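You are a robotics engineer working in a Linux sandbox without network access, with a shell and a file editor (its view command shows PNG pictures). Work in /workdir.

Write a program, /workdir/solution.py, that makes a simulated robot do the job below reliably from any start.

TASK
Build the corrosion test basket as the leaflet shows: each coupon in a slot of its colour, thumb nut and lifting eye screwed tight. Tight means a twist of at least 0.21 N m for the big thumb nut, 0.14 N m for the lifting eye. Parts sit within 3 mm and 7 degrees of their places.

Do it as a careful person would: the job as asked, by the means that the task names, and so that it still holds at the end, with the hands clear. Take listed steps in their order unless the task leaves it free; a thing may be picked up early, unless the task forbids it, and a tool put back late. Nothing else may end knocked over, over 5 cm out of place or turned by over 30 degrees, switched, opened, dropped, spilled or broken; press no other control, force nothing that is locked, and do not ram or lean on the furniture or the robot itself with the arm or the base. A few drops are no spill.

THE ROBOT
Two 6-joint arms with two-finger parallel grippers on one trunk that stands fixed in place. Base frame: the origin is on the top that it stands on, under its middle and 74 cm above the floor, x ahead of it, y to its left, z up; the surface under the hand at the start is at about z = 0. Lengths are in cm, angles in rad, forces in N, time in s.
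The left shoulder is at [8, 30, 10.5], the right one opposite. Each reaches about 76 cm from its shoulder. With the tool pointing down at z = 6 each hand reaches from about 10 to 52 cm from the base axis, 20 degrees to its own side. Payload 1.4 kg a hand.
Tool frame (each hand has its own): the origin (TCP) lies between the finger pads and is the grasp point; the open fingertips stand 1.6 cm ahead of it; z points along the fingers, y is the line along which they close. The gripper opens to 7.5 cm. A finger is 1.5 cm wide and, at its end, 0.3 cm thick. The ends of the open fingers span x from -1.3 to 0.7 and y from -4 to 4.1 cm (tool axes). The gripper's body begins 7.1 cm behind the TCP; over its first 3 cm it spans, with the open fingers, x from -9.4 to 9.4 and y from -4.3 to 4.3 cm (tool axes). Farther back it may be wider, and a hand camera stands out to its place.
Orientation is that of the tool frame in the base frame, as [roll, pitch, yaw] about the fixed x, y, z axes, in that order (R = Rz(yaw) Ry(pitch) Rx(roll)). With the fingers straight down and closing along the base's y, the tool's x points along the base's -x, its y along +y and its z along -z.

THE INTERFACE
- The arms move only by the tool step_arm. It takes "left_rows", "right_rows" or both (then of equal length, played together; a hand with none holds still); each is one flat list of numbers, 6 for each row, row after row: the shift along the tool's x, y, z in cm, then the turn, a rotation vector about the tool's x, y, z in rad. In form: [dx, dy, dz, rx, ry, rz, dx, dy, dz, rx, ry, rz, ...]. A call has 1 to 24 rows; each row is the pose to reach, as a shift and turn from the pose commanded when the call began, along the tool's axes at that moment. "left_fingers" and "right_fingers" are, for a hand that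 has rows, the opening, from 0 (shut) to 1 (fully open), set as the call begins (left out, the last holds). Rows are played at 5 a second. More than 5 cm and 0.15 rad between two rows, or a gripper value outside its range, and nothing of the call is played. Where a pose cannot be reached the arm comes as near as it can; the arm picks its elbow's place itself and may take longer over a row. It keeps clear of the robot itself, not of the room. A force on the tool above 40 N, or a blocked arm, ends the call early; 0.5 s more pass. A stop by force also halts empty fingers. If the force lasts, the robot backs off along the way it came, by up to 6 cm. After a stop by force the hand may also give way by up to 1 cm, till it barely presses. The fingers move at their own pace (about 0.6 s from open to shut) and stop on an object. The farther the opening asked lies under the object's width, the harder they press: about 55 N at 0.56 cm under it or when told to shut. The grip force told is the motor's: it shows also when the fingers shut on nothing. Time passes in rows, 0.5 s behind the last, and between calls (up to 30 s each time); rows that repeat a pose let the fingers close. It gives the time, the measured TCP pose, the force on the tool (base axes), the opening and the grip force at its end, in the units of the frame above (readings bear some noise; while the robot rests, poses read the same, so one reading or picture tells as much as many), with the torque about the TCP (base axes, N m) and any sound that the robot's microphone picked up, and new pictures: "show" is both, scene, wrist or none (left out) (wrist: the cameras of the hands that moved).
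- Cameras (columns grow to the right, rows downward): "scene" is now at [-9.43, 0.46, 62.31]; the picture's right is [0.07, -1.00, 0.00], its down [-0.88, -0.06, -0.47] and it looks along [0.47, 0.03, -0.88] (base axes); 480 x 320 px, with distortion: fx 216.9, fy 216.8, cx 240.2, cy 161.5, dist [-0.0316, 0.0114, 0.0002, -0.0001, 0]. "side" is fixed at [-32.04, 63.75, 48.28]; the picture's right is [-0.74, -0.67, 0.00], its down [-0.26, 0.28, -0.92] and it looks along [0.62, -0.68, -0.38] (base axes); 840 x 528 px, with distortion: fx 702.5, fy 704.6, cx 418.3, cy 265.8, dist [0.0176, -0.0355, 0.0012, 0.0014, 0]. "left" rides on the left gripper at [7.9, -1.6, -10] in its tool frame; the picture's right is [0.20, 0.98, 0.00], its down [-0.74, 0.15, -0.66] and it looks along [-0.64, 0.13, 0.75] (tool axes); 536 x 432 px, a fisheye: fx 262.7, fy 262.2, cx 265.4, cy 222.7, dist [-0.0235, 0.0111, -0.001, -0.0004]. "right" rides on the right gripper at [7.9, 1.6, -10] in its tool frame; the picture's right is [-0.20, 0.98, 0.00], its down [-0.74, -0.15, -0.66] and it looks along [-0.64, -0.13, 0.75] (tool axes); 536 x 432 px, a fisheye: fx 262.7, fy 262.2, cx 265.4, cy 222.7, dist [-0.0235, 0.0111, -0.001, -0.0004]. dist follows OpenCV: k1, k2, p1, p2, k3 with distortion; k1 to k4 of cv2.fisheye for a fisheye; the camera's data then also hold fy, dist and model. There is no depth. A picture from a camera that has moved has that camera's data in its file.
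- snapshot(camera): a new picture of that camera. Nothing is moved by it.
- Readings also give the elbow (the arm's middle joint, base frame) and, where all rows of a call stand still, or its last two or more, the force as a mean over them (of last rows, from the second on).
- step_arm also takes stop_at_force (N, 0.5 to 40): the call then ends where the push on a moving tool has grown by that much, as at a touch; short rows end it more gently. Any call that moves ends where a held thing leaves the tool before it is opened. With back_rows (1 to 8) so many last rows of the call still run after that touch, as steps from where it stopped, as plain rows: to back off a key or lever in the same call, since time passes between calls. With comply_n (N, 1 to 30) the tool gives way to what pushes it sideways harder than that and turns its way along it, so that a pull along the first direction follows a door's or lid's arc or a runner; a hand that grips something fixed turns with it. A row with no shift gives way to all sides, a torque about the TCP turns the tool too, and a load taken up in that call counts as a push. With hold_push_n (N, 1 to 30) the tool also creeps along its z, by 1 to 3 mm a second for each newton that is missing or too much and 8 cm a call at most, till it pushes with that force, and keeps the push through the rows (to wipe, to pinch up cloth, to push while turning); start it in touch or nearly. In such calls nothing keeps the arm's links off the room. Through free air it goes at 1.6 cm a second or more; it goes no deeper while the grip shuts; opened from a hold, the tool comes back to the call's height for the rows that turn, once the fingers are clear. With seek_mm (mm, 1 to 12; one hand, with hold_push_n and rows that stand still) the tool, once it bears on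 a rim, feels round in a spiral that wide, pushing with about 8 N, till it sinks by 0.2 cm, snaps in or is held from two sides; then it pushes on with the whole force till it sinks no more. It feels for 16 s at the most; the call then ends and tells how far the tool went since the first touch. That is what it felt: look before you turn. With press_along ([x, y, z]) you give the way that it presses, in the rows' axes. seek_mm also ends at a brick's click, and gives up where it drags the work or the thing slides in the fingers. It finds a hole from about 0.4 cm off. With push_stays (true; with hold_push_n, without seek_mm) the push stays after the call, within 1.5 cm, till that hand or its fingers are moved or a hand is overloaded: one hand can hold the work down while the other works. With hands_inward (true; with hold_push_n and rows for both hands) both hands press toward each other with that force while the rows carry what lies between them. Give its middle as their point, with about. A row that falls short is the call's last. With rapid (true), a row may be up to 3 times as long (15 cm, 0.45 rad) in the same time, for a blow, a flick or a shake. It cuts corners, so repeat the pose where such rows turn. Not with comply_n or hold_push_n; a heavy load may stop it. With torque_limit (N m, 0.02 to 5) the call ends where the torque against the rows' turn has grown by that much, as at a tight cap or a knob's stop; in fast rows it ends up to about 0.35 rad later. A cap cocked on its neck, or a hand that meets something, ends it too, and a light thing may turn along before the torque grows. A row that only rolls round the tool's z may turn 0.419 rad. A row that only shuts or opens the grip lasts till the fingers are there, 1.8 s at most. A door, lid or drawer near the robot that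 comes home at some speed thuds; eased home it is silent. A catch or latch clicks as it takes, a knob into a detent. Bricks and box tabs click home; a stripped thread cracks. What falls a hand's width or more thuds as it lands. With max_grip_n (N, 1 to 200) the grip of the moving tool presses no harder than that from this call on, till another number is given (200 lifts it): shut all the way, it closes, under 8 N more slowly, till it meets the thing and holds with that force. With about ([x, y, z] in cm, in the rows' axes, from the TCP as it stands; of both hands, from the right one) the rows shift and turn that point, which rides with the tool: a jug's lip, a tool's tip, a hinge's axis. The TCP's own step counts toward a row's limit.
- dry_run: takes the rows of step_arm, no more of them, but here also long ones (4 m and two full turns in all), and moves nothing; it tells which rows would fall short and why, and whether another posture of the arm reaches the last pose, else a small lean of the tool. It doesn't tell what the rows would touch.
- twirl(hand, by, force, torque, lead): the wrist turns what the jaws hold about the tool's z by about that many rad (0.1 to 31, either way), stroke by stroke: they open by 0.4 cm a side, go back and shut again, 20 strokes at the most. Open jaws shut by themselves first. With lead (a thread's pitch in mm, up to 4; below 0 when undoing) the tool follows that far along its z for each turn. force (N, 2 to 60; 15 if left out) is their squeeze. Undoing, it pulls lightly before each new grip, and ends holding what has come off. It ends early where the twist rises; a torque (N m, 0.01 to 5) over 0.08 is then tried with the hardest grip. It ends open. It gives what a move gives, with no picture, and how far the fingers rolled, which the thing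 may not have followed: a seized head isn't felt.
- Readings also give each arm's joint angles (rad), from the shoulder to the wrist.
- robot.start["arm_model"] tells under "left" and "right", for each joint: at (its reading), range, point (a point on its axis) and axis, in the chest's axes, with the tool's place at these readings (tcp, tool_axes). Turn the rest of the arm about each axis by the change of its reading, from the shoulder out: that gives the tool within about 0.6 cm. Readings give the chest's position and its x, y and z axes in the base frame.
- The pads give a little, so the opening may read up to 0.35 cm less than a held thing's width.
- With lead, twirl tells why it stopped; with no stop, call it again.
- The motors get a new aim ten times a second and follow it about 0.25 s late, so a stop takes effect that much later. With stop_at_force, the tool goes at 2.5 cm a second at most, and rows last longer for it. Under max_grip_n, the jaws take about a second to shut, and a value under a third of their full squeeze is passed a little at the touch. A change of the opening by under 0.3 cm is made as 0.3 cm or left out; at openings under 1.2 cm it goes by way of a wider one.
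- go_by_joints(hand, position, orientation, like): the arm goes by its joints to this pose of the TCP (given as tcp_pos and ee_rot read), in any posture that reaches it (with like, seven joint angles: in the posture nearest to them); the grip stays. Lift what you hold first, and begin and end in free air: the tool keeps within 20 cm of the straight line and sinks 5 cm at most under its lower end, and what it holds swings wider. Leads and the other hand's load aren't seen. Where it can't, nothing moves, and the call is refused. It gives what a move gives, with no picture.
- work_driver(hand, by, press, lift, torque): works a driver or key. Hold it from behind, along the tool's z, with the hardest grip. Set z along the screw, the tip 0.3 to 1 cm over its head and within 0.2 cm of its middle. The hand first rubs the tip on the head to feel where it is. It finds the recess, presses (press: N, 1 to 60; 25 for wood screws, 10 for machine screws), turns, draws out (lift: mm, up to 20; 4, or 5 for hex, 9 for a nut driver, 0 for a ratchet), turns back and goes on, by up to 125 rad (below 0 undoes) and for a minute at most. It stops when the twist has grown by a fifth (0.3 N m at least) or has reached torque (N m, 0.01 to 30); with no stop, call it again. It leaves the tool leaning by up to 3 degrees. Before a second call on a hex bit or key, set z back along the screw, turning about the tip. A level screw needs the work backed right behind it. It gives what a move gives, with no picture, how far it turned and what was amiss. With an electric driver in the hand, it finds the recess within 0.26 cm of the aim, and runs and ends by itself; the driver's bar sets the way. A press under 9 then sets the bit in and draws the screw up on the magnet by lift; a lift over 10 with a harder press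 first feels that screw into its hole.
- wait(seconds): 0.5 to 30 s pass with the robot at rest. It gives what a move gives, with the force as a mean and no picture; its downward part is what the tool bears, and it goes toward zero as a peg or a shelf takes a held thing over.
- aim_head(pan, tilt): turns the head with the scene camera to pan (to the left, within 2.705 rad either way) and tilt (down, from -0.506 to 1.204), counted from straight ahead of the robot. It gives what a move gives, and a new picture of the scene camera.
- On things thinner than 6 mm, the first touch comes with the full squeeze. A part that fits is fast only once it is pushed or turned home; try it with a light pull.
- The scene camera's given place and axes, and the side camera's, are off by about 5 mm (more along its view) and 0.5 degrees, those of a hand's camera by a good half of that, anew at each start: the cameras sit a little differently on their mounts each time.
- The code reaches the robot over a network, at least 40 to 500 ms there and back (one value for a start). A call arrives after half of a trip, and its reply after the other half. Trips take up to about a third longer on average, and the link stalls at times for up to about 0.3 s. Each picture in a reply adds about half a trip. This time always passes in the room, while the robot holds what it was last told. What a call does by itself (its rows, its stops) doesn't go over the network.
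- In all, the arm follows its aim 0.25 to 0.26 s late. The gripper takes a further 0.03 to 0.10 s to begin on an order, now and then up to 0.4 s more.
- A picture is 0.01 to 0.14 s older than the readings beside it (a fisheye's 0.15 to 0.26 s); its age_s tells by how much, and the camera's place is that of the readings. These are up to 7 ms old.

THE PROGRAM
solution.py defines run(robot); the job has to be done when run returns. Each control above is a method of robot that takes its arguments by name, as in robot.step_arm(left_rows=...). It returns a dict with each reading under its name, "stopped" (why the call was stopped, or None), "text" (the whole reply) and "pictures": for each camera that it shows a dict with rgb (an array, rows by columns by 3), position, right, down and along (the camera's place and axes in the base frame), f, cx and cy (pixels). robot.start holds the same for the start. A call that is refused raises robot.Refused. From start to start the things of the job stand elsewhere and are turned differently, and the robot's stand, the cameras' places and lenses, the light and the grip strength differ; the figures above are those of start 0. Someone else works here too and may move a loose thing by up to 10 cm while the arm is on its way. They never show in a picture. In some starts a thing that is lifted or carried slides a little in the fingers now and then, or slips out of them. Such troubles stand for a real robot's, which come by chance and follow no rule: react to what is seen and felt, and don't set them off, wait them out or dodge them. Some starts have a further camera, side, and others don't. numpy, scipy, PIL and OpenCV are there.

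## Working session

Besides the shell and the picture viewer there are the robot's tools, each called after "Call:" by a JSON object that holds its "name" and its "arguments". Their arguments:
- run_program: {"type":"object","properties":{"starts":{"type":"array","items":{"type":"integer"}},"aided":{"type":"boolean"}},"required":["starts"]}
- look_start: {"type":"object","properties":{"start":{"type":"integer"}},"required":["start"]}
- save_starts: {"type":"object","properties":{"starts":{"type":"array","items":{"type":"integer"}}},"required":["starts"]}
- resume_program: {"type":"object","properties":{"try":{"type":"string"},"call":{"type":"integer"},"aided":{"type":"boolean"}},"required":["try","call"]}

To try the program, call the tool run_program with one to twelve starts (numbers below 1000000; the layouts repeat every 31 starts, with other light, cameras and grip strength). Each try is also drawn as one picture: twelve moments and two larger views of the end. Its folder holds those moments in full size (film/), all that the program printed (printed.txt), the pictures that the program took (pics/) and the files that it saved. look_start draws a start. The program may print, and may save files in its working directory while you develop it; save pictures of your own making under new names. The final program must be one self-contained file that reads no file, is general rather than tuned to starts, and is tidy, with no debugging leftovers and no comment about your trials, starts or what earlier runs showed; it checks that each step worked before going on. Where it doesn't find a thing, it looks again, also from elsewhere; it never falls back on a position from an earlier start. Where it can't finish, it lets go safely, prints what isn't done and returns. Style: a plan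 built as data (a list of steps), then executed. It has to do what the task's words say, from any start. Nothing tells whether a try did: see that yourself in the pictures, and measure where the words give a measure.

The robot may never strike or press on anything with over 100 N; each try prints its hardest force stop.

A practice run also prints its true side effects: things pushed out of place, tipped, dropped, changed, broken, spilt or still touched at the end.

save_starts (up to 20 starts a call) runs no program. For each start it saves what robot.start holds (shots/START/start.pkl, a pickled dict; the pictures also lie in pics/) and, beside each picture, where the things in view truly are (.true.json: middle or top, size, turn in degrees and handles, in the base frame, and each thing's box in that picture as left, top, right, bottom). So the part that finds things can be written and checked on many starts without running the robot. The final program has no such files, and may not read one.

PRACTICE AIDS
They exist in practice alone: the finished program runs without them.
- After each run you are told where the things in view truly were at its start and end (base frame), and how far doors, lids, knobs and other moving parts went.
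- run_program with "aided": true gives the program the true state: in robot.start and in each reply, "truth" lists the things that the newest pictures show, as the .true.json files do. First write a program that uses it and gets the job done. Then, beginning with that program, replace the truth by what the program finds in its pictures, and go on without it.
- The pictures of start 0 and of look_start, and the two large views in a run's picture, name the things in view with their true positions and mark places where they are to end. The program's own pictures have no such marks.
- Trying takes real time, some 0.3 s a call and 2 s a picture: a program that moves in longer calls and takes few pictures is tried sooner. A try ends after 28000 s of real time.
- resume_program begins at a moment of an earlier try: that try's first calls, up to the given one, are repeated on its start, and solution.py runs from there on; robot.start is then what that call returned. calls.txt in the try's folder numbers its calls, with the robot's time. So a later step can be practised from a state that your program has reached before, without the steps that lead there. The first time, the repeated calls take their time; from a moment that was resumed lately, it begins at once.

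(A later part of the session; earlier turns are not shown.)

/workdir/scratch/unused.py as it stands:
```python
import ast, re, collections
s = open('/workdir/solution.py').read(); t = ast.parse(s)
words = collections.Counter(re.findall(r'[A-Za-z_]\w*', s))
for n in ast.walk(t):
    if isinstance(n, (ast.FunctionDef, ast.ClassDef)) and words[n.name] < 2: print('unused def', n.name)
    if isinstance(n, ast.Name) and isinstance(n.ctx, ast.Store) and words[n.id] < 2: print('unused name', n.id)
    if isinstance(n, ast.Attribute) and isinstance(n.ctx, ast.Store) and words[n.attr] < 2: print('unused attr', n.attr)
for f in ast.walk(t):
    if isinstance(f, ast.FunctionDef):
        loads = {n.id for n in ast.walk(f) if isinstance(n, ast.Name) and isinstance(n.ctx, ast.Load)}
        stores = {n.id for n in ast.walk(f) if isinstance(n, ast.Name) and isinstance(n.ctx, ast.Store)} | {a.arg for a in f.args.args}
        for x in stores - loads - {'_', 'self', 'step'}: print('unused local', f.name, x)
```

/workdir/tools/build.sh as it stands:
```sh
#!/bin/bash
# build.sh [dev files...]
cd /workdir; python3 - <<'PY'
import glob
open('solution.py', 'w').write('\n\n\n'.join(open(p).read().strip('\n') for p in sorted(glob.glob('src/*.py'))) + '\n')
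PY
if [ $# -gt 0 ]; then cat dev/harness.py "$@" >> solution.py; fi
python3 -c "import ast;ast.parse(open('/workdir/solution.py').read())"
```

Call:
{"name": "run_program", "arguments": {"starts": [199,203,204,205,206,207,208,209], "aided": true}}

```text
start 199: the program ran to its end; ended at 1081 s after 589 calls; force stops 0; side effects: none; picture: runs/044_start199/film.png
truly, at the start (base frame, cm): basket foot middle [22.7, -3.2, 7.4], turned 96.0 degrees; slotted carrier middle [19.7, 16.9, 1.8], turned 48.0 degrees; keeper disc middle [43.3, 26.8, 1.2], turned 59.0 degrees; copper coupon middle [24.7, -18.3, 3.9], turned -101.0 degrees; brass coupon middle [41.3, -21.4, 3.9], turned -101.0 degrees; steel coupon middle [33.0, -19.9, 3.9], turned -101.0 degrees; copper coupon middle [37.1, -20.6, 3.9], turned -101.0 degrees; brass coupon middle [28.9, -19.1, 3.9], turned -101.0 degrees; steel coupon middle [45.4, -22.2, 3.9], turned -101.0 degrees; guard rod middle [36.0, -26.7, 4.5], turned -101.0 degrees; guard rod middle [40.1, -27.5, 4.5], turned -101.0 degrees; guard rod middle [44.3, -28.3, 4.5], turned -101.0 degrees; spacer sleeve middle [37.7, -13.1, 2.0], turned 169.0 degrees; thick washer middle [23.6, -24.4, 3.1], turned -101.0 degrees; big thumb nut middle [15.2, -18.0, 0.7], turned -34.0 degrees; lifting eye middle [38.0, 4.2, 0.8], turned -133.0 degrees
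truly, at the end (base frame, cm): basket foot middle [22.9, -3.1, 7.4], turned 94.0 degrees; slotted carrier middle [22.9, -3.1, 3.4], turned 94.0 degrees; keeper disc middle [22.9, -3.2, 10.4], turned -26.0 degrees; copper coupon middle [22.7, 0.5, 5.5], turned -86.0 degrees; brass coupon middle [26.2, -4.7, 5.5], turned -26.0 degrees; steel coupon middle [19.9, -5.0, 5.5], turned -146.0 degrees; copper coupon middle [23.2, -6.7, 5.5], turned -86.0 degrees; brass coupon middle [19.7, -1.5, 5.5], turned -26.0 degrees; steel coupon middle [26.0, -1.1, 5.5], turned -146.0 degrees; guard rod middle [18.4, -3.5, 6.1], turned 124.0 degrees; guard rod middle [25.5, -6.9, 6.1], turned -56.0 degrees; guard rod middle [25.0, 1.0, 6.1], turned 4.0 degrees; spacer sleeve middle [22.9, -3.1, 7.2], turned 158.0 degrees; thick washer middle [22.9, -3.2, 11.8], turned 168.0 degrees; big thumb nut middle [22.9, -3.1, 12.7], turned -160.0 degrees; lifting eye middle [22.9, -3.1, 16.0], turned -8.0 degrees
ALL IN PLACE
t 1081.4 calls 589

start 203: the program ran to its end; ended at 1303 s after 618 calls; force stops 0; side effects: none; picture: runs/044_start203/film.png
truly, at the start (base frame, cm): basket foot middle [15.2, 7.3, 7.4], turned -159.0 degrees; slotted carrier middle [37.9, 14.4, 1.8], turned -5.0 degrees; keeper disc middle [41.5, 37.5, 1.2], turned 171.0 degrees; copper coupon middle [27.7, -8.7, 3.9], turned -107.0 degrees; brass coupon middle [43.8, -13.6, 3.9], turned -107.0 degrees; steel coupon middle [35.7, -11.2, 3.9], turned -107.0 degrees; copper coupon middle [39.8, -12.4, 3.9], turned -107.0 degrees; brass coupon middle [31.7, -10.0, 3.9], turned -107.0 degrees; steel coupon middle [47.8, -14.8, 3.9], turned -107.0 degrees; guard rod middle [38.0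, -18.3, 4.5], turned -107.0 degrees; guard rod middle [42.0, -19.5, 4.5], turned -107.0 degrees; guard rod middle [46.0, -20.8, 4.5], turned -107.0 degrees; spacer sleeve middle [20.3, -7.9, 2.0], turned 43.0 degrees; thick washer middle [25.9, -14.7, 3.1], turned -107.0 degrees; big thumb nut middle [6.1, -12.0, 0.7], turned -110.0 degrees; lifting eye middle [37.4, -0.5, 0.8], turned -111.0 degrees
truly, at the end (base frame, cm): basket foot middle [19.1, 6.6, 7.4], turned -162.0 degrees; slotted carrier middle [19.1, 6.6, 3.4], turned -161.0 degrees; keeper disc middle [19.1, 6.5, 10.4], turned 79.0 degrees; copper coupon middle [15.7, 5.3, 5.5], turned -161.0 degrees; brass coupon middle [19.9, 10.1, 5.5], turned -101.0 degrees; steel coupon middle [21.9, 4.2, 5.5], turned 139.0 degrees; copper coupon middle [22.5, 7.8, 5.5], turned -160.0 degrees; brass coupon middle [18.5, 3.1, 5.5], turned -101.0 degrees; steel coupon middle [16.3, 8.9, 5.5], turned -41.0 degrees; guard rod middle [20.6, 2.2, 6.1], turned 109.0 degrees; guard rod middle [22.1, 10.1, 6.1], turned 154.0 degrees; guard rod middle [14.6, 7.4, 6.1], turned 109.0 degrees; spacer sleeve middle [19.0, 6.5, 7.2], turned -90.0 degrees; thick washer middle [19.1, 6.5, 11.8], turned 139.0 degrees; big thumb nut middle [19.1, 6.6, 12.7], turned -118.0 degrees; lifting eye middle [19.1, 6.6, 16.0], turned -162.0 degrees
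ALL IN PLACE
t 1302.8 calls 618

start 204: the program ran to its end; ended at 1316 s after 635 calls; force stops 0; side effects: none; picture: runs/044_start204/film.png
truly, at the start (base frame, cm): basket foot middle [14.4, 4.9, 7.4], turned -147.0 degrees; slotted carrier middle [22.4, 29.1, 1.8], turned 115.0 degrees; keeper disc middle [38.0, 28.8, 1.2], turned 168.0 degrees; copper coupon middle [20.5, -11.2, 3.9], turned -85.0 degrees; brass coupon middle [37.2, -9.8, 3.9], turned -85.0 degrees; steel coupon middle [28.9, -10.5, 3.9], turned -85.0 degrees; copper coupon middle [33.0, -10.2, 3.9], turned -85.0 degrees; brass coupon middle [24.7, -10.9, 3.9], turned -85.0 degrees; steel coupon middle [41.4, -9.5, 3.9], turned -85.0 degrees; guard rod middle [33.6, -16.3, 4.5], turned -85.0 degrees; guard rod middle [37.8, -16.0, 4.5], turned -85.0 degrees; guard rod middle [41.9, -15.6, 4.5], turned -85.0 degrees; spacer sleeve middle [14.1, -6.9, 2.0], turned -74.0 degrees; thick washer middle [21.0, -17.4, 3.1], turned -85.0 degrees; big thumb nut middle [27.0, 3.5, 0.7], turned 55.0 degrees; lifting eye middle [36.1, -1.4, 0.8], turned -128.0 degrees
truly, at the end (base frame, cm): basket foot middle [16.9, 6.9, 7.4], turned -123.0 degrees; slotted carrier middle [16.9, 6.9, 3.4], turned -123.0 degrees; keeper disc middle [16.9, 6.9, 10.4], turned -4.0 degrees; copper coupon middle [14.8, 4.0, 5.5], turned -123.0 degrees; brass coupon middle [15.3, 10.1, 5.5], turned -63.0 degrees; steel coupon middle [20.5, 6.9, 5.5], turned -3.0 degrees; copper coupon middle [18.9, 9.9, 5.5], turned -123.0 degrees; brass coupon middle [18.6, 3.6, 5.5], turned -63.0 degrees; steel coupon middle [13.3, 6.9, 5.5], turned 177.0 degrees; guard rod middle [20.8, 4.3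, 6.1], turned -63.0 degrees; guard rod middle [17.2, 11.5, 6.1], turned -93.0 degrees; guard rod middle [12.8, 4.8, 6.1], turned 27.0 degrees; spacer sleeve middle [16.9, 6.9, 7.2], turned 58.0 degrees; thick washer middle [16.8, 6.8, 11.8], turned -168.0 degrees; big thumb nut middle [16.9, 6.9, 12.7], turned 125.0 degrees; lifting eye middle [16.9, 6.9, 16.0], turned -30.0 degrees
ALL IN PLACE
t 1315.4 calls 635

start 205: the program ran to its end; ended at 1192 s after 603 calls; force stops 0; side effects: none; picture: runs/044_start205/film.png
truly, at the start (base frame, cm): basket foot middle [39.8, 26.1, 7.4], turned 13.0 degrees; slotted carrier middle [13.0, 11.6, 1.8], turned -163.0 degrees; keeper disc middle [41.4, 4.1, 1.2], turned -170.0 degrees; copper coupon middle [26.1, -7.8, 3.9], turned -89.0 degrees; brass coupon middle [42.9, -7.6, 3.9], turned -89.0 degrees; steel coupon middle [34.5, -7.7, 3.9], turned -89.0 degrees; copper coupon middle [38.7, -7.7, 3.9], turned -89.0 degrees; brass coupon middle [30.3, -7.8, 3.9], turned -89.0 degrees; steel coupon middle [47.1, -7.6, 3.9], turned -89.0 degrees; guard rod middle [38.7, -13.9, 4.5], turned -89.0 degrees; guard rod middle [42.9, -13.8, 4.5], turned -89.0 degrees; guard rod middle [47.1, -13.8, 4.5], turned -89.0 degrees; spacer sleeve middle [32.7, -20.3, 2.0], turned 22.0 degrees; thick washer middle [26.1, -14.0, 3.1], turned -89.0 degrees; big thumb nut middle [26.1, 10.9, 0.7], turned -75.0 degrees; lifting eye middle [19.0, -1.0, 0.8], turned -143.0 degrees
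truly, at the end (base frame, cm): basket foot middle [33.8, 14.9, 7.4], turned -20.0 degrees; slotted carrier middle [33.8, 14.9, 3.4], turned -21.0 degrees; keeper disc middle [33.7, 15.0, 10.4], turned -141.0 degrees; copper coupon middle [37.1, 13.6, 5.5], turned -21.0 degrees; brass coupon middle [30.9, 12.6, 5.5], turned 39.0 degrees; steel coupon middle [33.0, 18.4, 5.5], turned -81.0 degrees; copper coupon middle [30.4, 16.1, 5.5], turned -21.0 degrees; brass coupon middle [36.6, 17.2, 5.5], turned 39.0 degrees; steel coupon middle [34.4, 11.3, 5.5], turned -81.0 degrees; guard rod middle [35.4, 19.2, 6.1], turned -126.0 degrees; guard rod middle [29.2, 14.2, 6.1], turned -51.0 degrees; guard rod middle [36.6, 11.3, 6.1], turned -81.0 degrees; spacer sleeve middle [33.8, 14.9, 7.2], turned -14.0 degrees; thick washer middle [33.8, 15.0, 11.8], turned -66.0 degrees; big thumb nut middle [33.8, 14.9, 12.7], turned -104.0 degrees; lifting eye middle [33.8, 14.9, 16.0], turned 100.0 degrees
ALL IN PLACE
t 1191.3 calls 603

start 206: the program ran to its end; ended at 1544 s after 686 calls; force stops 0; side effects: none; picture: runs/044_start206/film.png
truly, at the start (base frame, cm): basket foot middle [36.7, 15.1, 7.4], turned 73.0 degrees; slotted carrier middle [18.2, 31.2, 1.8], turned 89.0 degrees; keeper disc middle [48.9, 33.5, 1.2], turned 131.0 degrees; copper coupon middle [16.6, -7.4, 3.9], turned -87.0 degrees; brass coupon middle [33.4, -6.5, 3.9], turned -87.0 degrees; steel coupon middle [25.0, -7.0, 3.9], turned -87.0 degrees; copper coupon middle [29.2, -6.7, 3.9], turned -87.0 degrees; brass coupon middle [20.8, -7.2, 3.9], turned -87.0 degrees; steel coupon middle [37.6, -6.3, 3.9], turned -87.0 degrees; guard rod middle [29.5, -12.9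, 4.5], turned -87.0 degrees; guard rod middle [33.7, -12.7, 4.5], turned -87.0 degrees; guard rod middle [37.9, -12.5, 4.5], turned -87.0 degrees; spacer sleeve middle [28.1, -22.6, 2.0], turned -156.0 degrees; thick washer middle [16.9, -13.6, 3.1], turned -87.0 degrees; big thumb nut middle [31.5, 3.1, 0.7], turned 129.0 degrees; lifting eye middle [22.6, 1.7, 0.8], turned 57.0 degrees
truly, at the end (base frame, cm): basket foot middle [19.8, 12.6, 7.4], turned -25.0 degrees; slotted carrier middle [19.8, 12.6, 3.4], turned -24.0 degrees; keeper disc middle [19.8, 12.6, 10.4], turned -24.0 degrees; copper coupon middle [23.1, 11.1, 5.5], turned -24.0 degrees; brass coupon middle [16.8, 10.4, 5.5], turned -144.0 degrees; steel coupon middle [19.3, 16.1, 5.5], turned -84.0 degrees; copper coupon middle [16.4, 14.0, 5.5], turned -24.0 degrees; brass coupon middle [22.7, 14.7, 5.5], turned 36.0 degrees; steel coupon middle [20.0, 9.0, 5.5], turned -84.0 degrees; guard rod middle [21.6, 16.8, 6.1], turned 142.0 degrees; guard rod middle [15.1, 12.1, 6.1], turned -39.0 degrees; guard rod middle [22.5, 8.9, 6.1], turned -68.0 degrees; spacer sleeve middle [19.8, 12.5, 7.2], turned -164.0 degrees; thick washer middle [19.8, 12.6, 11.8], turned -144.0 degrees; big thumb nut middle [19.8, 12.6, 12.7], turned 94.0 degrees; lifting eye middle [19.8, 12.6, 16.0], turned 157.0 degrees
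ALL IN PLACE
t 1542.8 calls 686

start 207: the program ran to its end; ended at 1187 s after 600 calls; force stops 0; side effects: none; picture: runs/044_start207/film.png
truly, at the start (base frame, cm): basket foot middle [25.5, 1.8, 7.4], turned -77.0 degrees; slotted carrier middle [17.9, 17.8, 1.8], turned 82.0 degrees; keeper disc middle [39.9, 21.0, 1.2], turned 1.0 degrees; copper coupon middle [21.5, -16.3, 3.9], turned -118.0 degrees; brass coupon middle [36.4, -24.1, 3.9], turned -118.0 degrees; steel coupon middle [29.0, -20.2, 3.9], turned -118.0 degrees; copper coupon middle [32.7, -22.1, 3.9], turned -118.0 degrees; brass coupon middle [25.2, -18.3, 3.9], turned -118.0 degrees; steel coupon middle [40.1, -26.0, 3.9], turned -118.0 degrees; guard rod middle [29.8, -27.6, 4.5], turned -118.0 degrees; guard rod middle [33.5, -29.6, 4.5], turned -118.0 degrees; guard rod middle [37.3, -31.5, 4.5], turned -118.0 degrees; spacer sleeve middle [17.6, -8.7, 2.0], turned -90.0 degrees; thick washer middle [18.6, -21.8, 3.1], turned -118.0 degrees; big thumb nut middle [45.8, -1.0, 0.7], turned 35.0 degrees; lifting eye middle [38.0, -5.5, 0.8], turned -30.0 degrees
truly, at the end (base frame, cm): basket foot middle [25.4, 2.0, 7.4], turned -81.0 degrees; slotted carrier middle [25.5, 2.0, 3.4], turned -80.0 degrees; keeper disc middle [25.4, 2.0, 10.4], turned -80.0 degrees; copper coupon middle [26.1, -1.6, 5.5], turned -80.0 degrees; brass coupon middle [22.1, 3.2, 5.5], turned -20.0 degrees; steel coupon middle [28.2, 4.3, 5.5], turned -140.0 degrees; copper coupon middle [24.6, 5.5, 5.5], turned -80.0 degrees; brass coupon middle [28.8, 0.6, 5.5], turned 160.0 degrees; steel coupon middle [22.7, -0.3, 5.5], turned -140.0 degrees; guard rod middle [30.0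, 2.8, 6.1], turned -170.0 degrees; guard rod middle [22.5, 5.5, 6.1], turned -65.0 degrees; guard rod middle [23.9, -2.3, 6.1], turned -140.0 degrees; spacer sleeve middle [25.4, 2.0, 7.2], turned -155.0 degrees; thick washer middle [25.4, 2.0, 11.8], turned -65.0 degrees; big thumb nut middle [25.4, 2.0, 12.7], turned -38.0 degrees; lifting eye middle [25.4, 2.0, 16.0], turned 133.0 degrees
ALL IN PLACE
t 1186.9 calls 600

start 208: the program ran to its end; ended at 1277 s after 653 calls; force stops 0; side effects: none; picture: runs/044_start208/film.png
truly, at the start (base frame, cm): basket foot middle [13.1, 11.7, 7.4], turned 86.0 degrees; slotted carrier middle [35.2, 18.5, 1.8], turned -91.0 degrees; keeper disc middle [17.7, 33.2, 1.2], turned 2.0 degrees; copper coupon middle [22.0, -6.8, 3.9], turned -90.0 degrees; brass coupon middle [38.8, -6.9, 3.9], turned -90.0 degrees; steel coupon middle [30.4, -6.8, 3.9], turned -90.0 degrees; copper coupon middle [34.6, -6.8, 3.9], turned -90.0 degrees; brass coupon middle [26.2, -6.8, 3.9], turned -90.0 degrees; steel coupon middle [43.0, -6.9, 3.9], turned -90.0 degrees; guard rod middle [34.6, -13.0, 4.5], turned -90.0 degrees; guard rod middle [38.8, -13.1, 4.5], turned -90.0 degrees; guard rod middle [43.0, -13.1, 4.5], turned -90.0 degrees; spacer sleeve middle [47.4, -19.1, 2.0], turned 16.0 degrees; thick washer middle [22.0, -13.0, 3.1], turned -90.0 degrees; big thumb nut middle [28.7, 8.0, 0.7], turned 79.0 degrees; lifting eye middle [49.2, -23.9, 0.8], turned 93.0 degrees
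truly, at the end (base frame, cm): basket foot middle [19.9, 3.2, 7.4], turned 52.0 degrees; slotted carrier middle [19.9, 3.2, 3.4], turned 53.0 degrees; keeper disc middle [19.9, 3.2, 10.4], turned 173.0 degrees; copper coupon middle [22.1, 6.1, 5.5], turned -127.0 degrees; brass coupon middle [21.1, -0.2, 5.5], turned -67.0 degrees; steel coupon middle [16.3, 3.6, 5.5], turned -7.0 degrees; copper coupon middle [17.7, 0.3, 5.5], turned -127.0 degrees; brass coupon middle [18.5, 6.5, 5.5], turned -67.0 degrees; steel coupon middle [23.4, 2.7, 5.5], turned 173.0 degrees; guard rod middle [16.2, 5.9, 6.1], turned -37.0 degrees; guard rod middle [19.3, -1.4, 6.1], turned 83.0 degrees; guard rod middle [24.1, 5.0, 6.1], turned -37.0 degrees; spacer sleeve middle [19.9, 3.3, 7.2], turned 39.0 degrees; thick washer middle [19.9, 3.1, 11.8], turned -37.0 degrees; big thumb nut middle [19.9, 3.2, 12.7], turned 107.0 degrees; lifting eye middle [19.9, 3.2, 16.0], turned 50.0 degrees
ALL IN PLACE
t 1277.1 calls 653

start 209: the program ran to its end; ended at 1482 s after 620 calls; force stops 0; side effects: none; picture: runs/044_start209/film.png
truly, at the start (base frame, cm): basket foot middle [21.8, 14.6, 7.4], turned -36.0 degrees; slotted carrier middle [20.0, 32.6, 1.8], turned -176.0 degrees; keeper disc middle [40.7, 24.1, 1.2], turned -165.0 degrees; copper coupon middle [23.7, -1.0, 3.9], turned -107.0 degrees; brass coupon middle [39.7, -6.0, 3.9], turned -107.0 degrees; steel coupon middle [31.7, -3.5, 3.9], turned -107.0 degrees; copper coupon middle [35.7, -4.7, 3.9], turned -107.0 degrees; brass coupon middle [27.7, -2.3, 3.9], turned -107.0 degrees; steel coupon middle [43.7, -7.2, 3.9], turned -107.0 degrees; guard rod middle [33.9, -10.7, 4.5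], turned -107.0 degrees; guard rod middle [37.9, -11.9, 4.5], turned -107.0 degrees; guard rod middle [41.9, -13.1, 4.5], turned -107.0 degrees; spacer sleeve middle [34.6, 10.5, 2.0], turned -26.0 degrees; thick washer middle [21.8, -7.0, 3.1], turned -107.0 degrees; big thumb nut middle [17.7, -20.1, 0.7], turned 66.0 degrees; lifting eye middle [45.8, -24.9, 0.8], turned -81.0 degrees
truly, at the end (base frame, cm): basket foot middle [18.0, 9.1, 7.4], turned -66.0 degrees; slotted carrier middle [18.0, 9.1, 3.4], turned -67.0 degrees; keeper disc middle [18.0, 9.1, 10.4], turned 53.0 degrees; copper coupon middle [19.4, 5.8, 5.5], turned -67.0 degrees; brass coupon middle [14.4, 9.5, 5.5], turned -7.0 degrees; steel coupon middle [20.2, 11.9, 5.5], turned 53.0 degrees; copper coupon middle [16.4, 12.3, 5.5], turned -67.0 degrees; brass coupon middle [21.6, 8.8, 5.5], turned -7.0 degrees; steel coupon middle [16.0, 6.1, 5.5], turned -127.0 degrees; guard rod middle [22.2, 10.9, 6.1], turned -142.0 degrees; guard rod middle [14.3, 11.9, 6.1], turned -52.0 degrees; guard rod middle [17.4, 4.5, 6.1], turned -67.0 degrees; spacer sleeve middle [18.1, 9.1, 7.2], turned -2.0 degrees; thick washer middle [18.0, 9.1, 11.8], turned -157.0 degrees; big thumb nut middle [18.0, 9.1, 12.7], turned 21.0 degrees; lifting eye middle [18.0, 9.1, 16.0], turned 163.0 degrees
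ALL IN PLACE
t 1481.4 calls 620
```

```bash
cd /workdir; grep -a TROUBLE runs/044_start*/log.txt | cut -c1-200; tools/build.sh; wc -l solution.py; awk 'length>120' solution.py | wc -l; python3 scratch/unused.py; grep -n "truth\|Dev\.\|log(\|open(" solution.py | head
```

```text
runs/044_start204/log.txt:[ 492 1009.5] TROUBLE the right arm was stopped: stopped in row 6 (right hand): the held thing left the tool; the commanded pose is now the measured one
runs/044_start206/log.txt:[  97  251.8] TROUBLE the carrier does not go home
runs/044_start206/log.txt:[ 365  881.9] TROUBLE the left arm was stopped: stopped in row 7 (left hand): the held thing left the tool; the commanded pose is now the measured one
runs/044_start207/log.txt:[ 191  409.1] TROUBLE the right arm was stopped: stopped in row 5 (right hand): the held thing left the tool; the commanded pose is now the measured one
2394 solution.py
0
unused local washer_edges eye
unused local rack_edges eye
737:        logs = np.log(cv2.GaussianBlur(view.rgb, (0, 0), 0.5) + 4)
1883:                red, green, blue = np.log(np.maximum(np.median(view.sample(uv[clear]), 0), 0) + 4)
```

```bash
cd /workdir; cat src/a_geom.py src/b_kin.py src/f_arm.py
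```

```text
"""Builds the corrosion test basket.

The job is the list PLAN at the end of this file; a Builder carries out its steps and checks each one. Things are found
by their colours and measured by fitting their edges in the hands' pictures, from which the arms' errors are learnt too.
"""

import cv2
import numpy as np
from scipy.spatial import ConvexHull
from scipy.spatial.transform import Rotation

# ---------------------------------------------------------------- geometry
# Lengths are in cm, angles in rad; a pose is a 4 x 4 matrix.

PI = np.pi
DEG = PI / 180
UP = np.array([0.0, 0.0, 1.0])


def pose(xyz=(0, 0, 0), rotvec=(0, 0, 0)):
    T = np.eye(4)
    T[:3, :3] = cv2.Rodrigues(np.array(rotvec, float))[0]
    T[:3, 3] = xyz
    return T


def at(x, y, z=0.0, yaw=0.0):
    return pose((x, y, z), (0, 0, yaw))


def inv(T):
    out = np.eye(4)
    out[:3, :3] = T[:3, :3].T
    out[:3, 3] = -T[:3, :3].T @ T[:3, 3]
    return out


def apply(T, points):
    return np.asarray(points, float) @ T[:3, :3].T + T[:3, 3]


def twist(T):
    """Shift and rotation vector of a pose; the inverse of pose()."""
    return np.r_[T[:3, 3], Rotation.from_matrix(T[:3, :3]).as_rotvec()]


def moved(T, shift):
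    return pose(shift) @ T


def between(A, B, share):
    step = twist(inv(A) @ B) * share
    return A @ pose(step[:3], step[3:])


def yaw_of(T):
    return np.arctan2(T[1, 0], T[0, 0])


def closing_yaw(T):
    """The yaw of a tool pose, told by the line along which its fingers close."""
    return np.arctan2(-T[0, 1], T[1, 1])


def tilt_of(T):
    return np.arccos(np.clip(T[2, 2], -1, 1))


def wrap(angle, period=2 * PI):
    return (angle + period / 2) % period - period / 2


def polar(radius, angle, z=0.0):
    return np.array([radius * np.cos(angle), radius * np.sin(angle), z])


def norm(v):
    return float(np.linalg.norm(v))


def end_for_end(height):
    """The turn that swaps the ends of something upright."""
    return pose(height * UP, (0, PI, 0))


def tool(xyz, yaw, lean=0.0):
    """Tool pose with its camera looking toward yaw and its fingers leaning that way from straight down."""
    return at(*xyz, yaw) @ pose(rotvec=(0, PI - lean, 0))


# ---------------------------------------------------------------- the arms' build
# Joint angles here: turn, shoulder, elbow, wrist pitch, wrist swing, roll.

SHOULDERS = {"left": np.array([6.0, 30.0, 10.5]), "right": np.array([6.0, -30.0, 10.5])}
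UPPER_ARM, FOREARM, FOREARM_BEND, WRIST = 26.4, np.hypot(24.5, 6.0), np.arctan2(6.0, 24.5), 7.4
WRIST_TO_TCP = np.array([4.4, 0.0, 16.63])
POINT_DOWN = np.diag([-1.0, 1.0, -1.0])
JOINT_LOW = np.array([-2.4, -1.0, 0.5, -1.536, -1.45, -2.059])
JOINT_HIGH = np.array([2.4, 2.0, 3.0, 1.536, 1.45, 2.059])
JOINT_LEVERS = np.array([45, 45, 40, 25, 20, 14])


def forward(side, q):
    """Tool pose of joint angles q, or a stack of poses of a stack of angles."""
    turn, shoulder, elbow, wrist, swing, roll = np.asarray(q, float).T
    pitch = shoulder + elbow + wrist - PI
    fore = shoulder + elbow - FOREARM_BEND
    out = 2 + UPPER_ARM * np.sin(shoulder) + FOREARM * np.sin(fore) - WRIST * np.sin(pitch)
    up = UPPER_ARM * np.cos(shoulder) + FOREARM * np.cos(fore) - WRIST * np.cos(pitch)
    R = Rotation.from_euler("ZYX", np.stack([turn, pitch, swing], -1)).as_matrix()
    R = R @ Rotation.from_rotvec(roll[..., None] * UP).as_matrix() @ POINT_DOWN
    T = np.zeros(R.shape[:-2] + (4, 4))
    T[..., :3, :3], T[..., 3, 3] = R, 1
    T[..., :3, 3] = SHOULDERS[side] + np.stack([out * np.cos(turn), out * np.sin(turn), up], -1) + R @ WRIST_TO_TCP
    return T


def inverse(side, T):
    """Joint angles of a tool pose or a stack of them, limits aside. Beyond its length the arm is stretched out."""
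    x, y, z = np.moveaxis(T[..., :3, 3] - T[..., :3, :3] @ WRIST_TO_TCP - SHOULDERS[side], -1, 0)
    turn = np.arctan2(y, x)
    M, c, s = T[..., :3, :3] @ POINT_DOWN, np.cos(turn)[..., None], np.sin(turn)[..., None]
    ahead, aside = c * M[..., 0, :] + s * M[..., 1, :], c * M[..., 1, :] - s * M[..., 0, :]
    pitch, roll = np.arctan2(ahead[..., 2], M[..., 2, 2]), np.arctan2(aside[..., 0], aside[..., 1])
    swing = np.arcsin(np.clip(-aside[..., 2], -1, 1))
    out, up = np.hypot(x, y) - 2 + WRIST * np.sin(pitch), z + WRIST * np.cos(pitch)
    span = np.hypot(out, up)
    corner = lambda a, b, opposite: np.arccos(np.clip((a * a + b * b - opposite ** 2) / (2 * a * b), -1, 1))
    shoulder = np.arctan2(out, up) - corner(UPPER_ARM, span, FOREARM)
    elbow = PI + FOREARM_BEND - corner(UPPER_ARM, FOREARM, span)
    return np.stack([turn, shoulder, elbow, PI + pitch - shoulder - elbow, swing, roll], -1)


def heading(side, place):
    """The direction from a shoulder to a place."""
    return np.arctan2(place[1] - SHOULDERS[side][1], place[0] - SHOULDERS[side][0])


def gravity_torques(q):
    """Rough weight moments (N m) about the shoulder, the elbow and the wrist."""
    upper = UPPER_ARM * np.sin(q[..., 1])
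    fore = FOREARM * np.sin(q[..., 1] + q[..., 2] - FOREARM_BEND)
    hand = 10 * np.sin(q[..., 1] + q[..., 2] + q[..., 3])
    return 0.098 * np.stack([3.2 * upper + 1.95 * fore + hand, 1.95 * fore + hand, hand], -1)


# One finger, with y counted from its pad: the outline that its camera sees, its convex pieces, and balls that fill it.
FINGER_OUTLINE = np.array([[0.647, 2.097, -4.467], [0.648, 0.753, -1.238], [0.654, 0.271, 1.449],
                           [0.616, 0.02, 1.51], [-0.588, -0.033, 1.341], [-4.179, 0.164, -2.624]])
FINGER_KNEE = [(0.68, 0.05, -1.3), (0.68, 0.78, -1.3), (-3.1, 0.05, -1.3), (-3.1, 0.6, -1.3)]
FINGER_PIECES = [FINGER_KNEE + [(0.68, 0, 1.55), (-0.5, 0, 1.55), (0.68, 0.28, 1.55), (-0.5, 0.28, 1.55)],
                 FINGER_KNEE + [(0.9, 0.3, -7.2), (0.8, 2.9, -6), (0.9, 2.8, -7.2), (-9, 0.3, -6), (-9, 1.5, -6)]]
FINGER_BALLS = np.array(
    [(0.5, 0.14, 1.42, 0.18), (-0.3, 0.14, 1.42, 0.18), (0.4, 0.22, 0.7, 0.26), (-0.9, 0.22, 0.7, 0.24)]
    + [(x, 0.28, -0.1, 0.3) for x in (0.4, -0.6, -1.6)] + [(x, 0.38, -1.2, 0.4) for x in (0.3, -0.6, -1.6, -2.6)]
    + [(x, 0.6, -2.3, 0.6) for x in (0.1, -1.1, -2.3, -3.4)] + [(x, 0.9, -3.7, 0.85) for x in (-0.1, -1.7, -3.3, -4.8)]
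    + [(x, 1.35, -5.6, 1.3) for x in (-0.5, -2.5, -4.5)] + [(x, 0.9, -5.5, 0.9) for x in (-6.4, -8, -9.6)])
# The rail, the motors, the camera's stalk and the camera of the right hand.
BODY_BALLS = np.array(
    [(x, y, -8.3, 1.25) for x in (-0.4, -2.6, -5.4, -8.2) for y in (-3.8, -1.9, 0, 1.9, 3.8)]
    + [(-4.4, 0, z, 3.3) for z in (-11.5, -14.5, -17.5)] + [(-4.4, 0, -22, 4.5)]
    + [(x, 0.6 + 0.12 * x, -12.4 + 0.12 * x, 0.7) for x in (-0.5, 1, 2.5, 4, 5.5)] + [(8.6, 1.75, -10.9, 1.9)])


def finger_balls(gap):
    finger = FINGER_BALLS + [0, gap / 2, 0, 0]
    return np.r_[finger, finger * [1, -1, 1, 1]]


def hand_balls(side, gap):
    return np.r_[finger_balls(gap), BODY_BALLS * [1, 1 if side == "right" else -1, 1, 1]]


# ---------------------------------------------------------------- calibration and motion

class Trouble(Exception):
    """A step did not work out."""


class Calibration:
    """A Kalman filter over both arms' errors and the places of the large things that their cameras see.

    An arm has six joint offsets, three joint compliances, and six errors each of its camera's mount and its base."""

    ARM_SPREAD = np.r_[[1.5 * DEG] * 6, 0.1 * DEG, 0.15 * DEG, 0.5 * DEG,
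                       0.16, 0.16, 0.32, [0.004] * 3, 0.45, 0.25, 0.25, 0.35 * DEG, 0.45 * DEG, 0]
    ARM_MEAN = np.r_[[0] * 6, 0.05 * DEG, 0.08 * DEG, 0.5 * DEG, [0] * 6, 0, 0, -0.15, 0, -0.7 * DEG, 0]
    PLAY = np.diag(np.square([0.09, 0.09, 0.07, 0.003, 0.003, 0.003]))
    LANDMARKS = ("foot", "carrier", "keeper", "rack")

    def __init__(self):
        self.slots = {"left": np.arange(21), "right": np.arange(21, 42)}
        self.slots.update({name: 42 + 3 * i + np.arange(3) for i, name in enumerate(self.LANDMARKS)})
        self.state = np.r_[self.ARM_MEAN, self.ARM_MEAN, np.zeros(12)]
        self.covariance = np.diag(np.r_[self.ARM_SPREAD, self.ARM_SPREAD, np.ones(12)] ** 2)

    def joint_errors(self, side, q, state=None):
        x = (self.state if state is None else state)[self.slots[side]]
        return x[:6] + (x[6:9] * gravity_torques(q)) @ np.eye(6)[1:4]

    def mount_error(self, side, state=None):
        x = (self.state if state is None else state)[self.slots[side]]
        return pose(x[9:12], x[12:15])

    def base_error(self, side, state=None):
        x = (self.state if state is None else state)[self.slots[side]]
        return pose(SHOULDERS[side] + x[15:18], x[18:]) @ pose(-SHOULDERS[side])

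    def landmark(self, name, state=None):
        x, y, yaw = (self.state if state is None else state)[self.slots[name]]
        return at(x, y, 0, yaw)

    def put(self, name, T, spread=(1.0, 1.0, 0.3)):
        """Starts afresh with a landmark that is new or has moved."""
        slot = self.slots[name]
        self.state[slot] = T[0, 3], T[1, 3], yaw_of(T)
        self.covariance[slot, :] = self.covariance[:, slot] = 0
        self.covariance[slot, slot] = np.square(spread)

    def doubt(self, side):
        """Takes an arm's joint offsets to be as little known as at first."""
        slot = self.slots[side][:6]
        self.covariance[slot, slot] += self.ARM_SPREAD[:6] ** 2

    def jacobian(self, predict, slots):
        back, J = inv(predict(self.state)), np.zeros((6, len(self.state)))
        for i in slots:
            J[:, i] = twist(back @ predict(self.state + 1e-5 * (np.arange(len(self.state)) == i))) / 1e-5
        return J

    def update(self, predict, slots, seen, information, noise, gate=60.0):
        """Takes in that the pose predict(state) was seen; False, and no change, where the two cannot agree."""
        noise = np.linalg.inv(information + 1e-3 * np.eye(6)) + noise
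        before = self.state
        for _ in range(2):
            J = self.jacobian(predict, slots)
            surprise = twist(inv(predict(self.state)) @ seen) + J @ (self.state - before)
            expected = J @ self.covariance @ J.T + noise
            gain = self.covariance @ J.T @ np.linalg.inv(expected)
            self.state = before + gain @ surprise
        if surprise @ np.linalg.solve(expected, surprise) > gate:
            self.state = before
            return False
        self.covariance = self.covariance - gain @ expected @ gain.T
        return True


class Arm:
    """One arm. Poses given to it and told by it are true ones: the calibration is applied here."""

    FRICTION = np.array([5, 9, 10, 10, 9, 6]) * 1e-3
    DITHER = np.array([5, 10, -12, 12, 10, 8]) * 1e-3
    STIFFNESS = np.array([80, 80, 80, 10, 10, 10])
    OPEN = 7.5

    def __init__(self, robot, side, calibration):
        self.robot, self.side, self.calibration = robot, side, calibration
        self.take_in(robot.start)
        self.mount = inv(forward(side, self.read)) @ View(robot.start["pictures"][side]).pose
        self.aim, self.aim_known = self.read, False
        self.droop, self.load, self.parked = np.zeros(6), 0.0, False
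        self.handle, self.shunned = None, []

    def take_in(self, reply):
        T = np.eye(4)
        T[:3, :3] = Rotation.from_euler("xyz", reply[self.side + "_ee_rot"]).as_matrix()
        T[:3, 3] = reply[self.side + "_tcp_pos"]
        self.read = inverse(self.side, T)
        self.gap = reply[self.side + "_finger_gap"]
        self.force = np.array(reply[self.side + "_ft_force"])
        self.torque = np.array(reply[self.side + "_wrist_torque"])

    @property
    def joints(self):
        return self.read + self.calibration.joint_errors(self.side, self.read)

    @property
    def pose(self):
        return self.pose_at(self.joints)

    def pose_at(self, q, state=None):
        return self.calibration.base_error(self.side, state) @ forward(self.side, q)

    def joints_at(self, T):
        return inverse(self.side, inv(self.calibration.base_error(self.side)) @ T)

    def camera(self, state=None):
        q = self.read + self.calibration.joint_errors(self.side, self.read, state)
        return self.pose_at(q, state) @ self.mount @ self.calibration.mount_error(self.side, state)

    def look(self):
        view = View(self.robot.snapshot(camera=self.side)["pictures"][self.side])
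        view.pose = self.camera()
        return view

    def reading_for(self, q):
        return q - self.calibration.joint_errors(self.side, q)

    def slack(self, T):
        """How far the joints stay inside their limits at tool pose T, or a stack of poses.

        It is below zero out of reach, and next to none near a posture that the arm has failed to get to."""
        q = self.reading_for(self.joints_at(T))
        slack = np.minimum(q - JOINT_LOW, JOINT_HIGH - q).min(-1)
        for other in self.shunned:
            slack = np.minimum(slack, np.maximum(np.linalg.norm((q - other) * JOINT_LEVERS, axis=-1) / 10 - 0.5, 0.01))
        return slack

    def solve(self, T):
        if self.slack(T) < -0.02:
            raise Trouble(f"the {self.side} arm cannot reach a pose")
        return self.joints_at(T)

    def rows_to(self, start, end, turn):
        """Joint angles from start to end, in steps that are short enough for a row each."""
        rows = np.array([start, end])
        while True:
            poses = forward(self.side, rows)
            steps = np.array([twist(inv(A) @ B) for A, B in zip(poses, poses[1:])])
            if (np.linalg.norm(steps.reshape(-1, 2, 3), axis=2) < [4.5, turn]).all():
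                return list(rows[1:])
            rows = np.linspace(start, end, len(rows) + 1)

    def play(self, commands, opening=None, **options):
        """Sends joint commands as rows."""
        commands = np.r_[[self.aim], np.clip(commands, JOINT_LOW + 0.002, JOINT_HIGH - 0.002)]
        turn = 0.4 if options.get("rapid") else 0.135
        rows = [row for start, end in zip(commands, commands[1:]) for row in self.rows_to(start, end, turn)]
        if opening is not None:
            options[self.side + "_fingers"] = float(np.clip(opening / self.OPEN, 0, 1))
        for first in range(0, len(rows), 24):
            chunk, back = rows[first:first + 24], inv(forward(self.side, self.aim))
            flat = [float(x) for T in forward(self.side, chunk) for x in twist(back @ T)]
            try:
                reply = self.robot.step_arm(**{self.side + "_rows": flat}, **options)
            except self.robot.Refused as refusal:
                raise Trouble(f"a move of the {self.side} arm was refused: {refusal}") from refusal
            self.take_in(reply)
            self.aim = chunk[-1]
            if reply["stopped"] or "out of reach" in reply["text"]:
                self.shunned += [] if reply["stopped"] else [commands[-1]]
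                self.aim, self.aim_known = self.read, False
                raise Trouble(f"the {self.side} arm was stopped: {reply['stopped'] or 'out of reach'}")

    def command_for(self, path, push=0.0):
        """The joint commands under which the arm, with its load and a downward push, rests at these true angles."""
        path = np.atleast_2d(path)
        heights = forward(self.side, (path[:, None] + 1e-4 * np.eye(7, 6)).reshape(-1, 6))[:, 2, 3].reshape(-1, 7)
        sag = (self.load - push) * (heights[:, :6] - heights[:, 6:]) / 1e-4 / 100 / self.STIFFNESS
        return self.reading_for(path) + sag + self.droop

    def follow(self, path, push=0.0, **options):
        """Goes through true joint angles, leading each joint by what its friction holds back."""
        wanted = self.command_for(path, push)
        led = wanted + self.FRICTION * np.clip(np.diff(np.r_[[self.joints], path], axis=0) / 0.001, -1, 1)
        self.play(np.r_[led, led[-1:], wanted[-1:]], **options)

    def straight(self, T, start=None, pace=1.5, **options):
        """Moves the tool along a straight line, pace cm a row."""
        start = self.pose if start is None else start
        step = twist(inv(start) @ T)
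        count = int(max(norm(step[:3]) / pace, norm(step[3:]) / (0.05 * pace))) + 1
        self.follow([self.solve(between(start, T, (i + 1) / count)) for i in range(count)], **options)

    def rub(self, T):
        """Circles closely about a pose, pushing down lightly."""
        self.follow([self.solve(moved(T, polar(0.15 * (i < 12), i * PI / 3))) for i in range(13)], push=1.6)

    def miss(self, T, point):
        """How far a point that rides with the tool is from where tool pose T would have it."""
        return apply(self.pose, point) - apply(T, point)

    def settle(self, T, point=AXIS, within=0.12, tries=2):
        """Shakes the joints out of their friction, ever less, until the point is where tool pose T has it."""
        wanted = self.solve(T)
        for _ in range(tries + (not self.aim_known)):
            askew = norm(twist(inv(T) @ self.pose)[3:])
            if self.aim_known and norm(self.miss(T, point) * [1, 1, 0.5]) < within and askew < 0.2 * within:
                return
            shakes = [size * (-1) ** i * self.DITHER for i, size in enumerate(np.linspace(2.4, 0.6, 7))] + [0]
            self.play([self.command_for(wanted)[0] + shake for shake in shakes])
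            if self.aim_known:
                self.droop = np.clip(self.droop + 0.6 * (wanted - self.joints), -0.04, 0.04)
            else:
                self.aim, self.aim_known, self.droop = self.read, True, np.zeros(6)

    def twisting(self):
        """The clockwise torque that the hand exerts: the mean of the reading and of what the roll joint's lag tells."""
        return (self.torque[2] + (self.read[5] - self.aim[5] - self.FRICTION[5]) * self.STIFFNESS[5]) / 2

    def fingers(self, opening, force=200, rows=3):
        self.play([self.aim] * rows, opening, max_grip_n=force)
```

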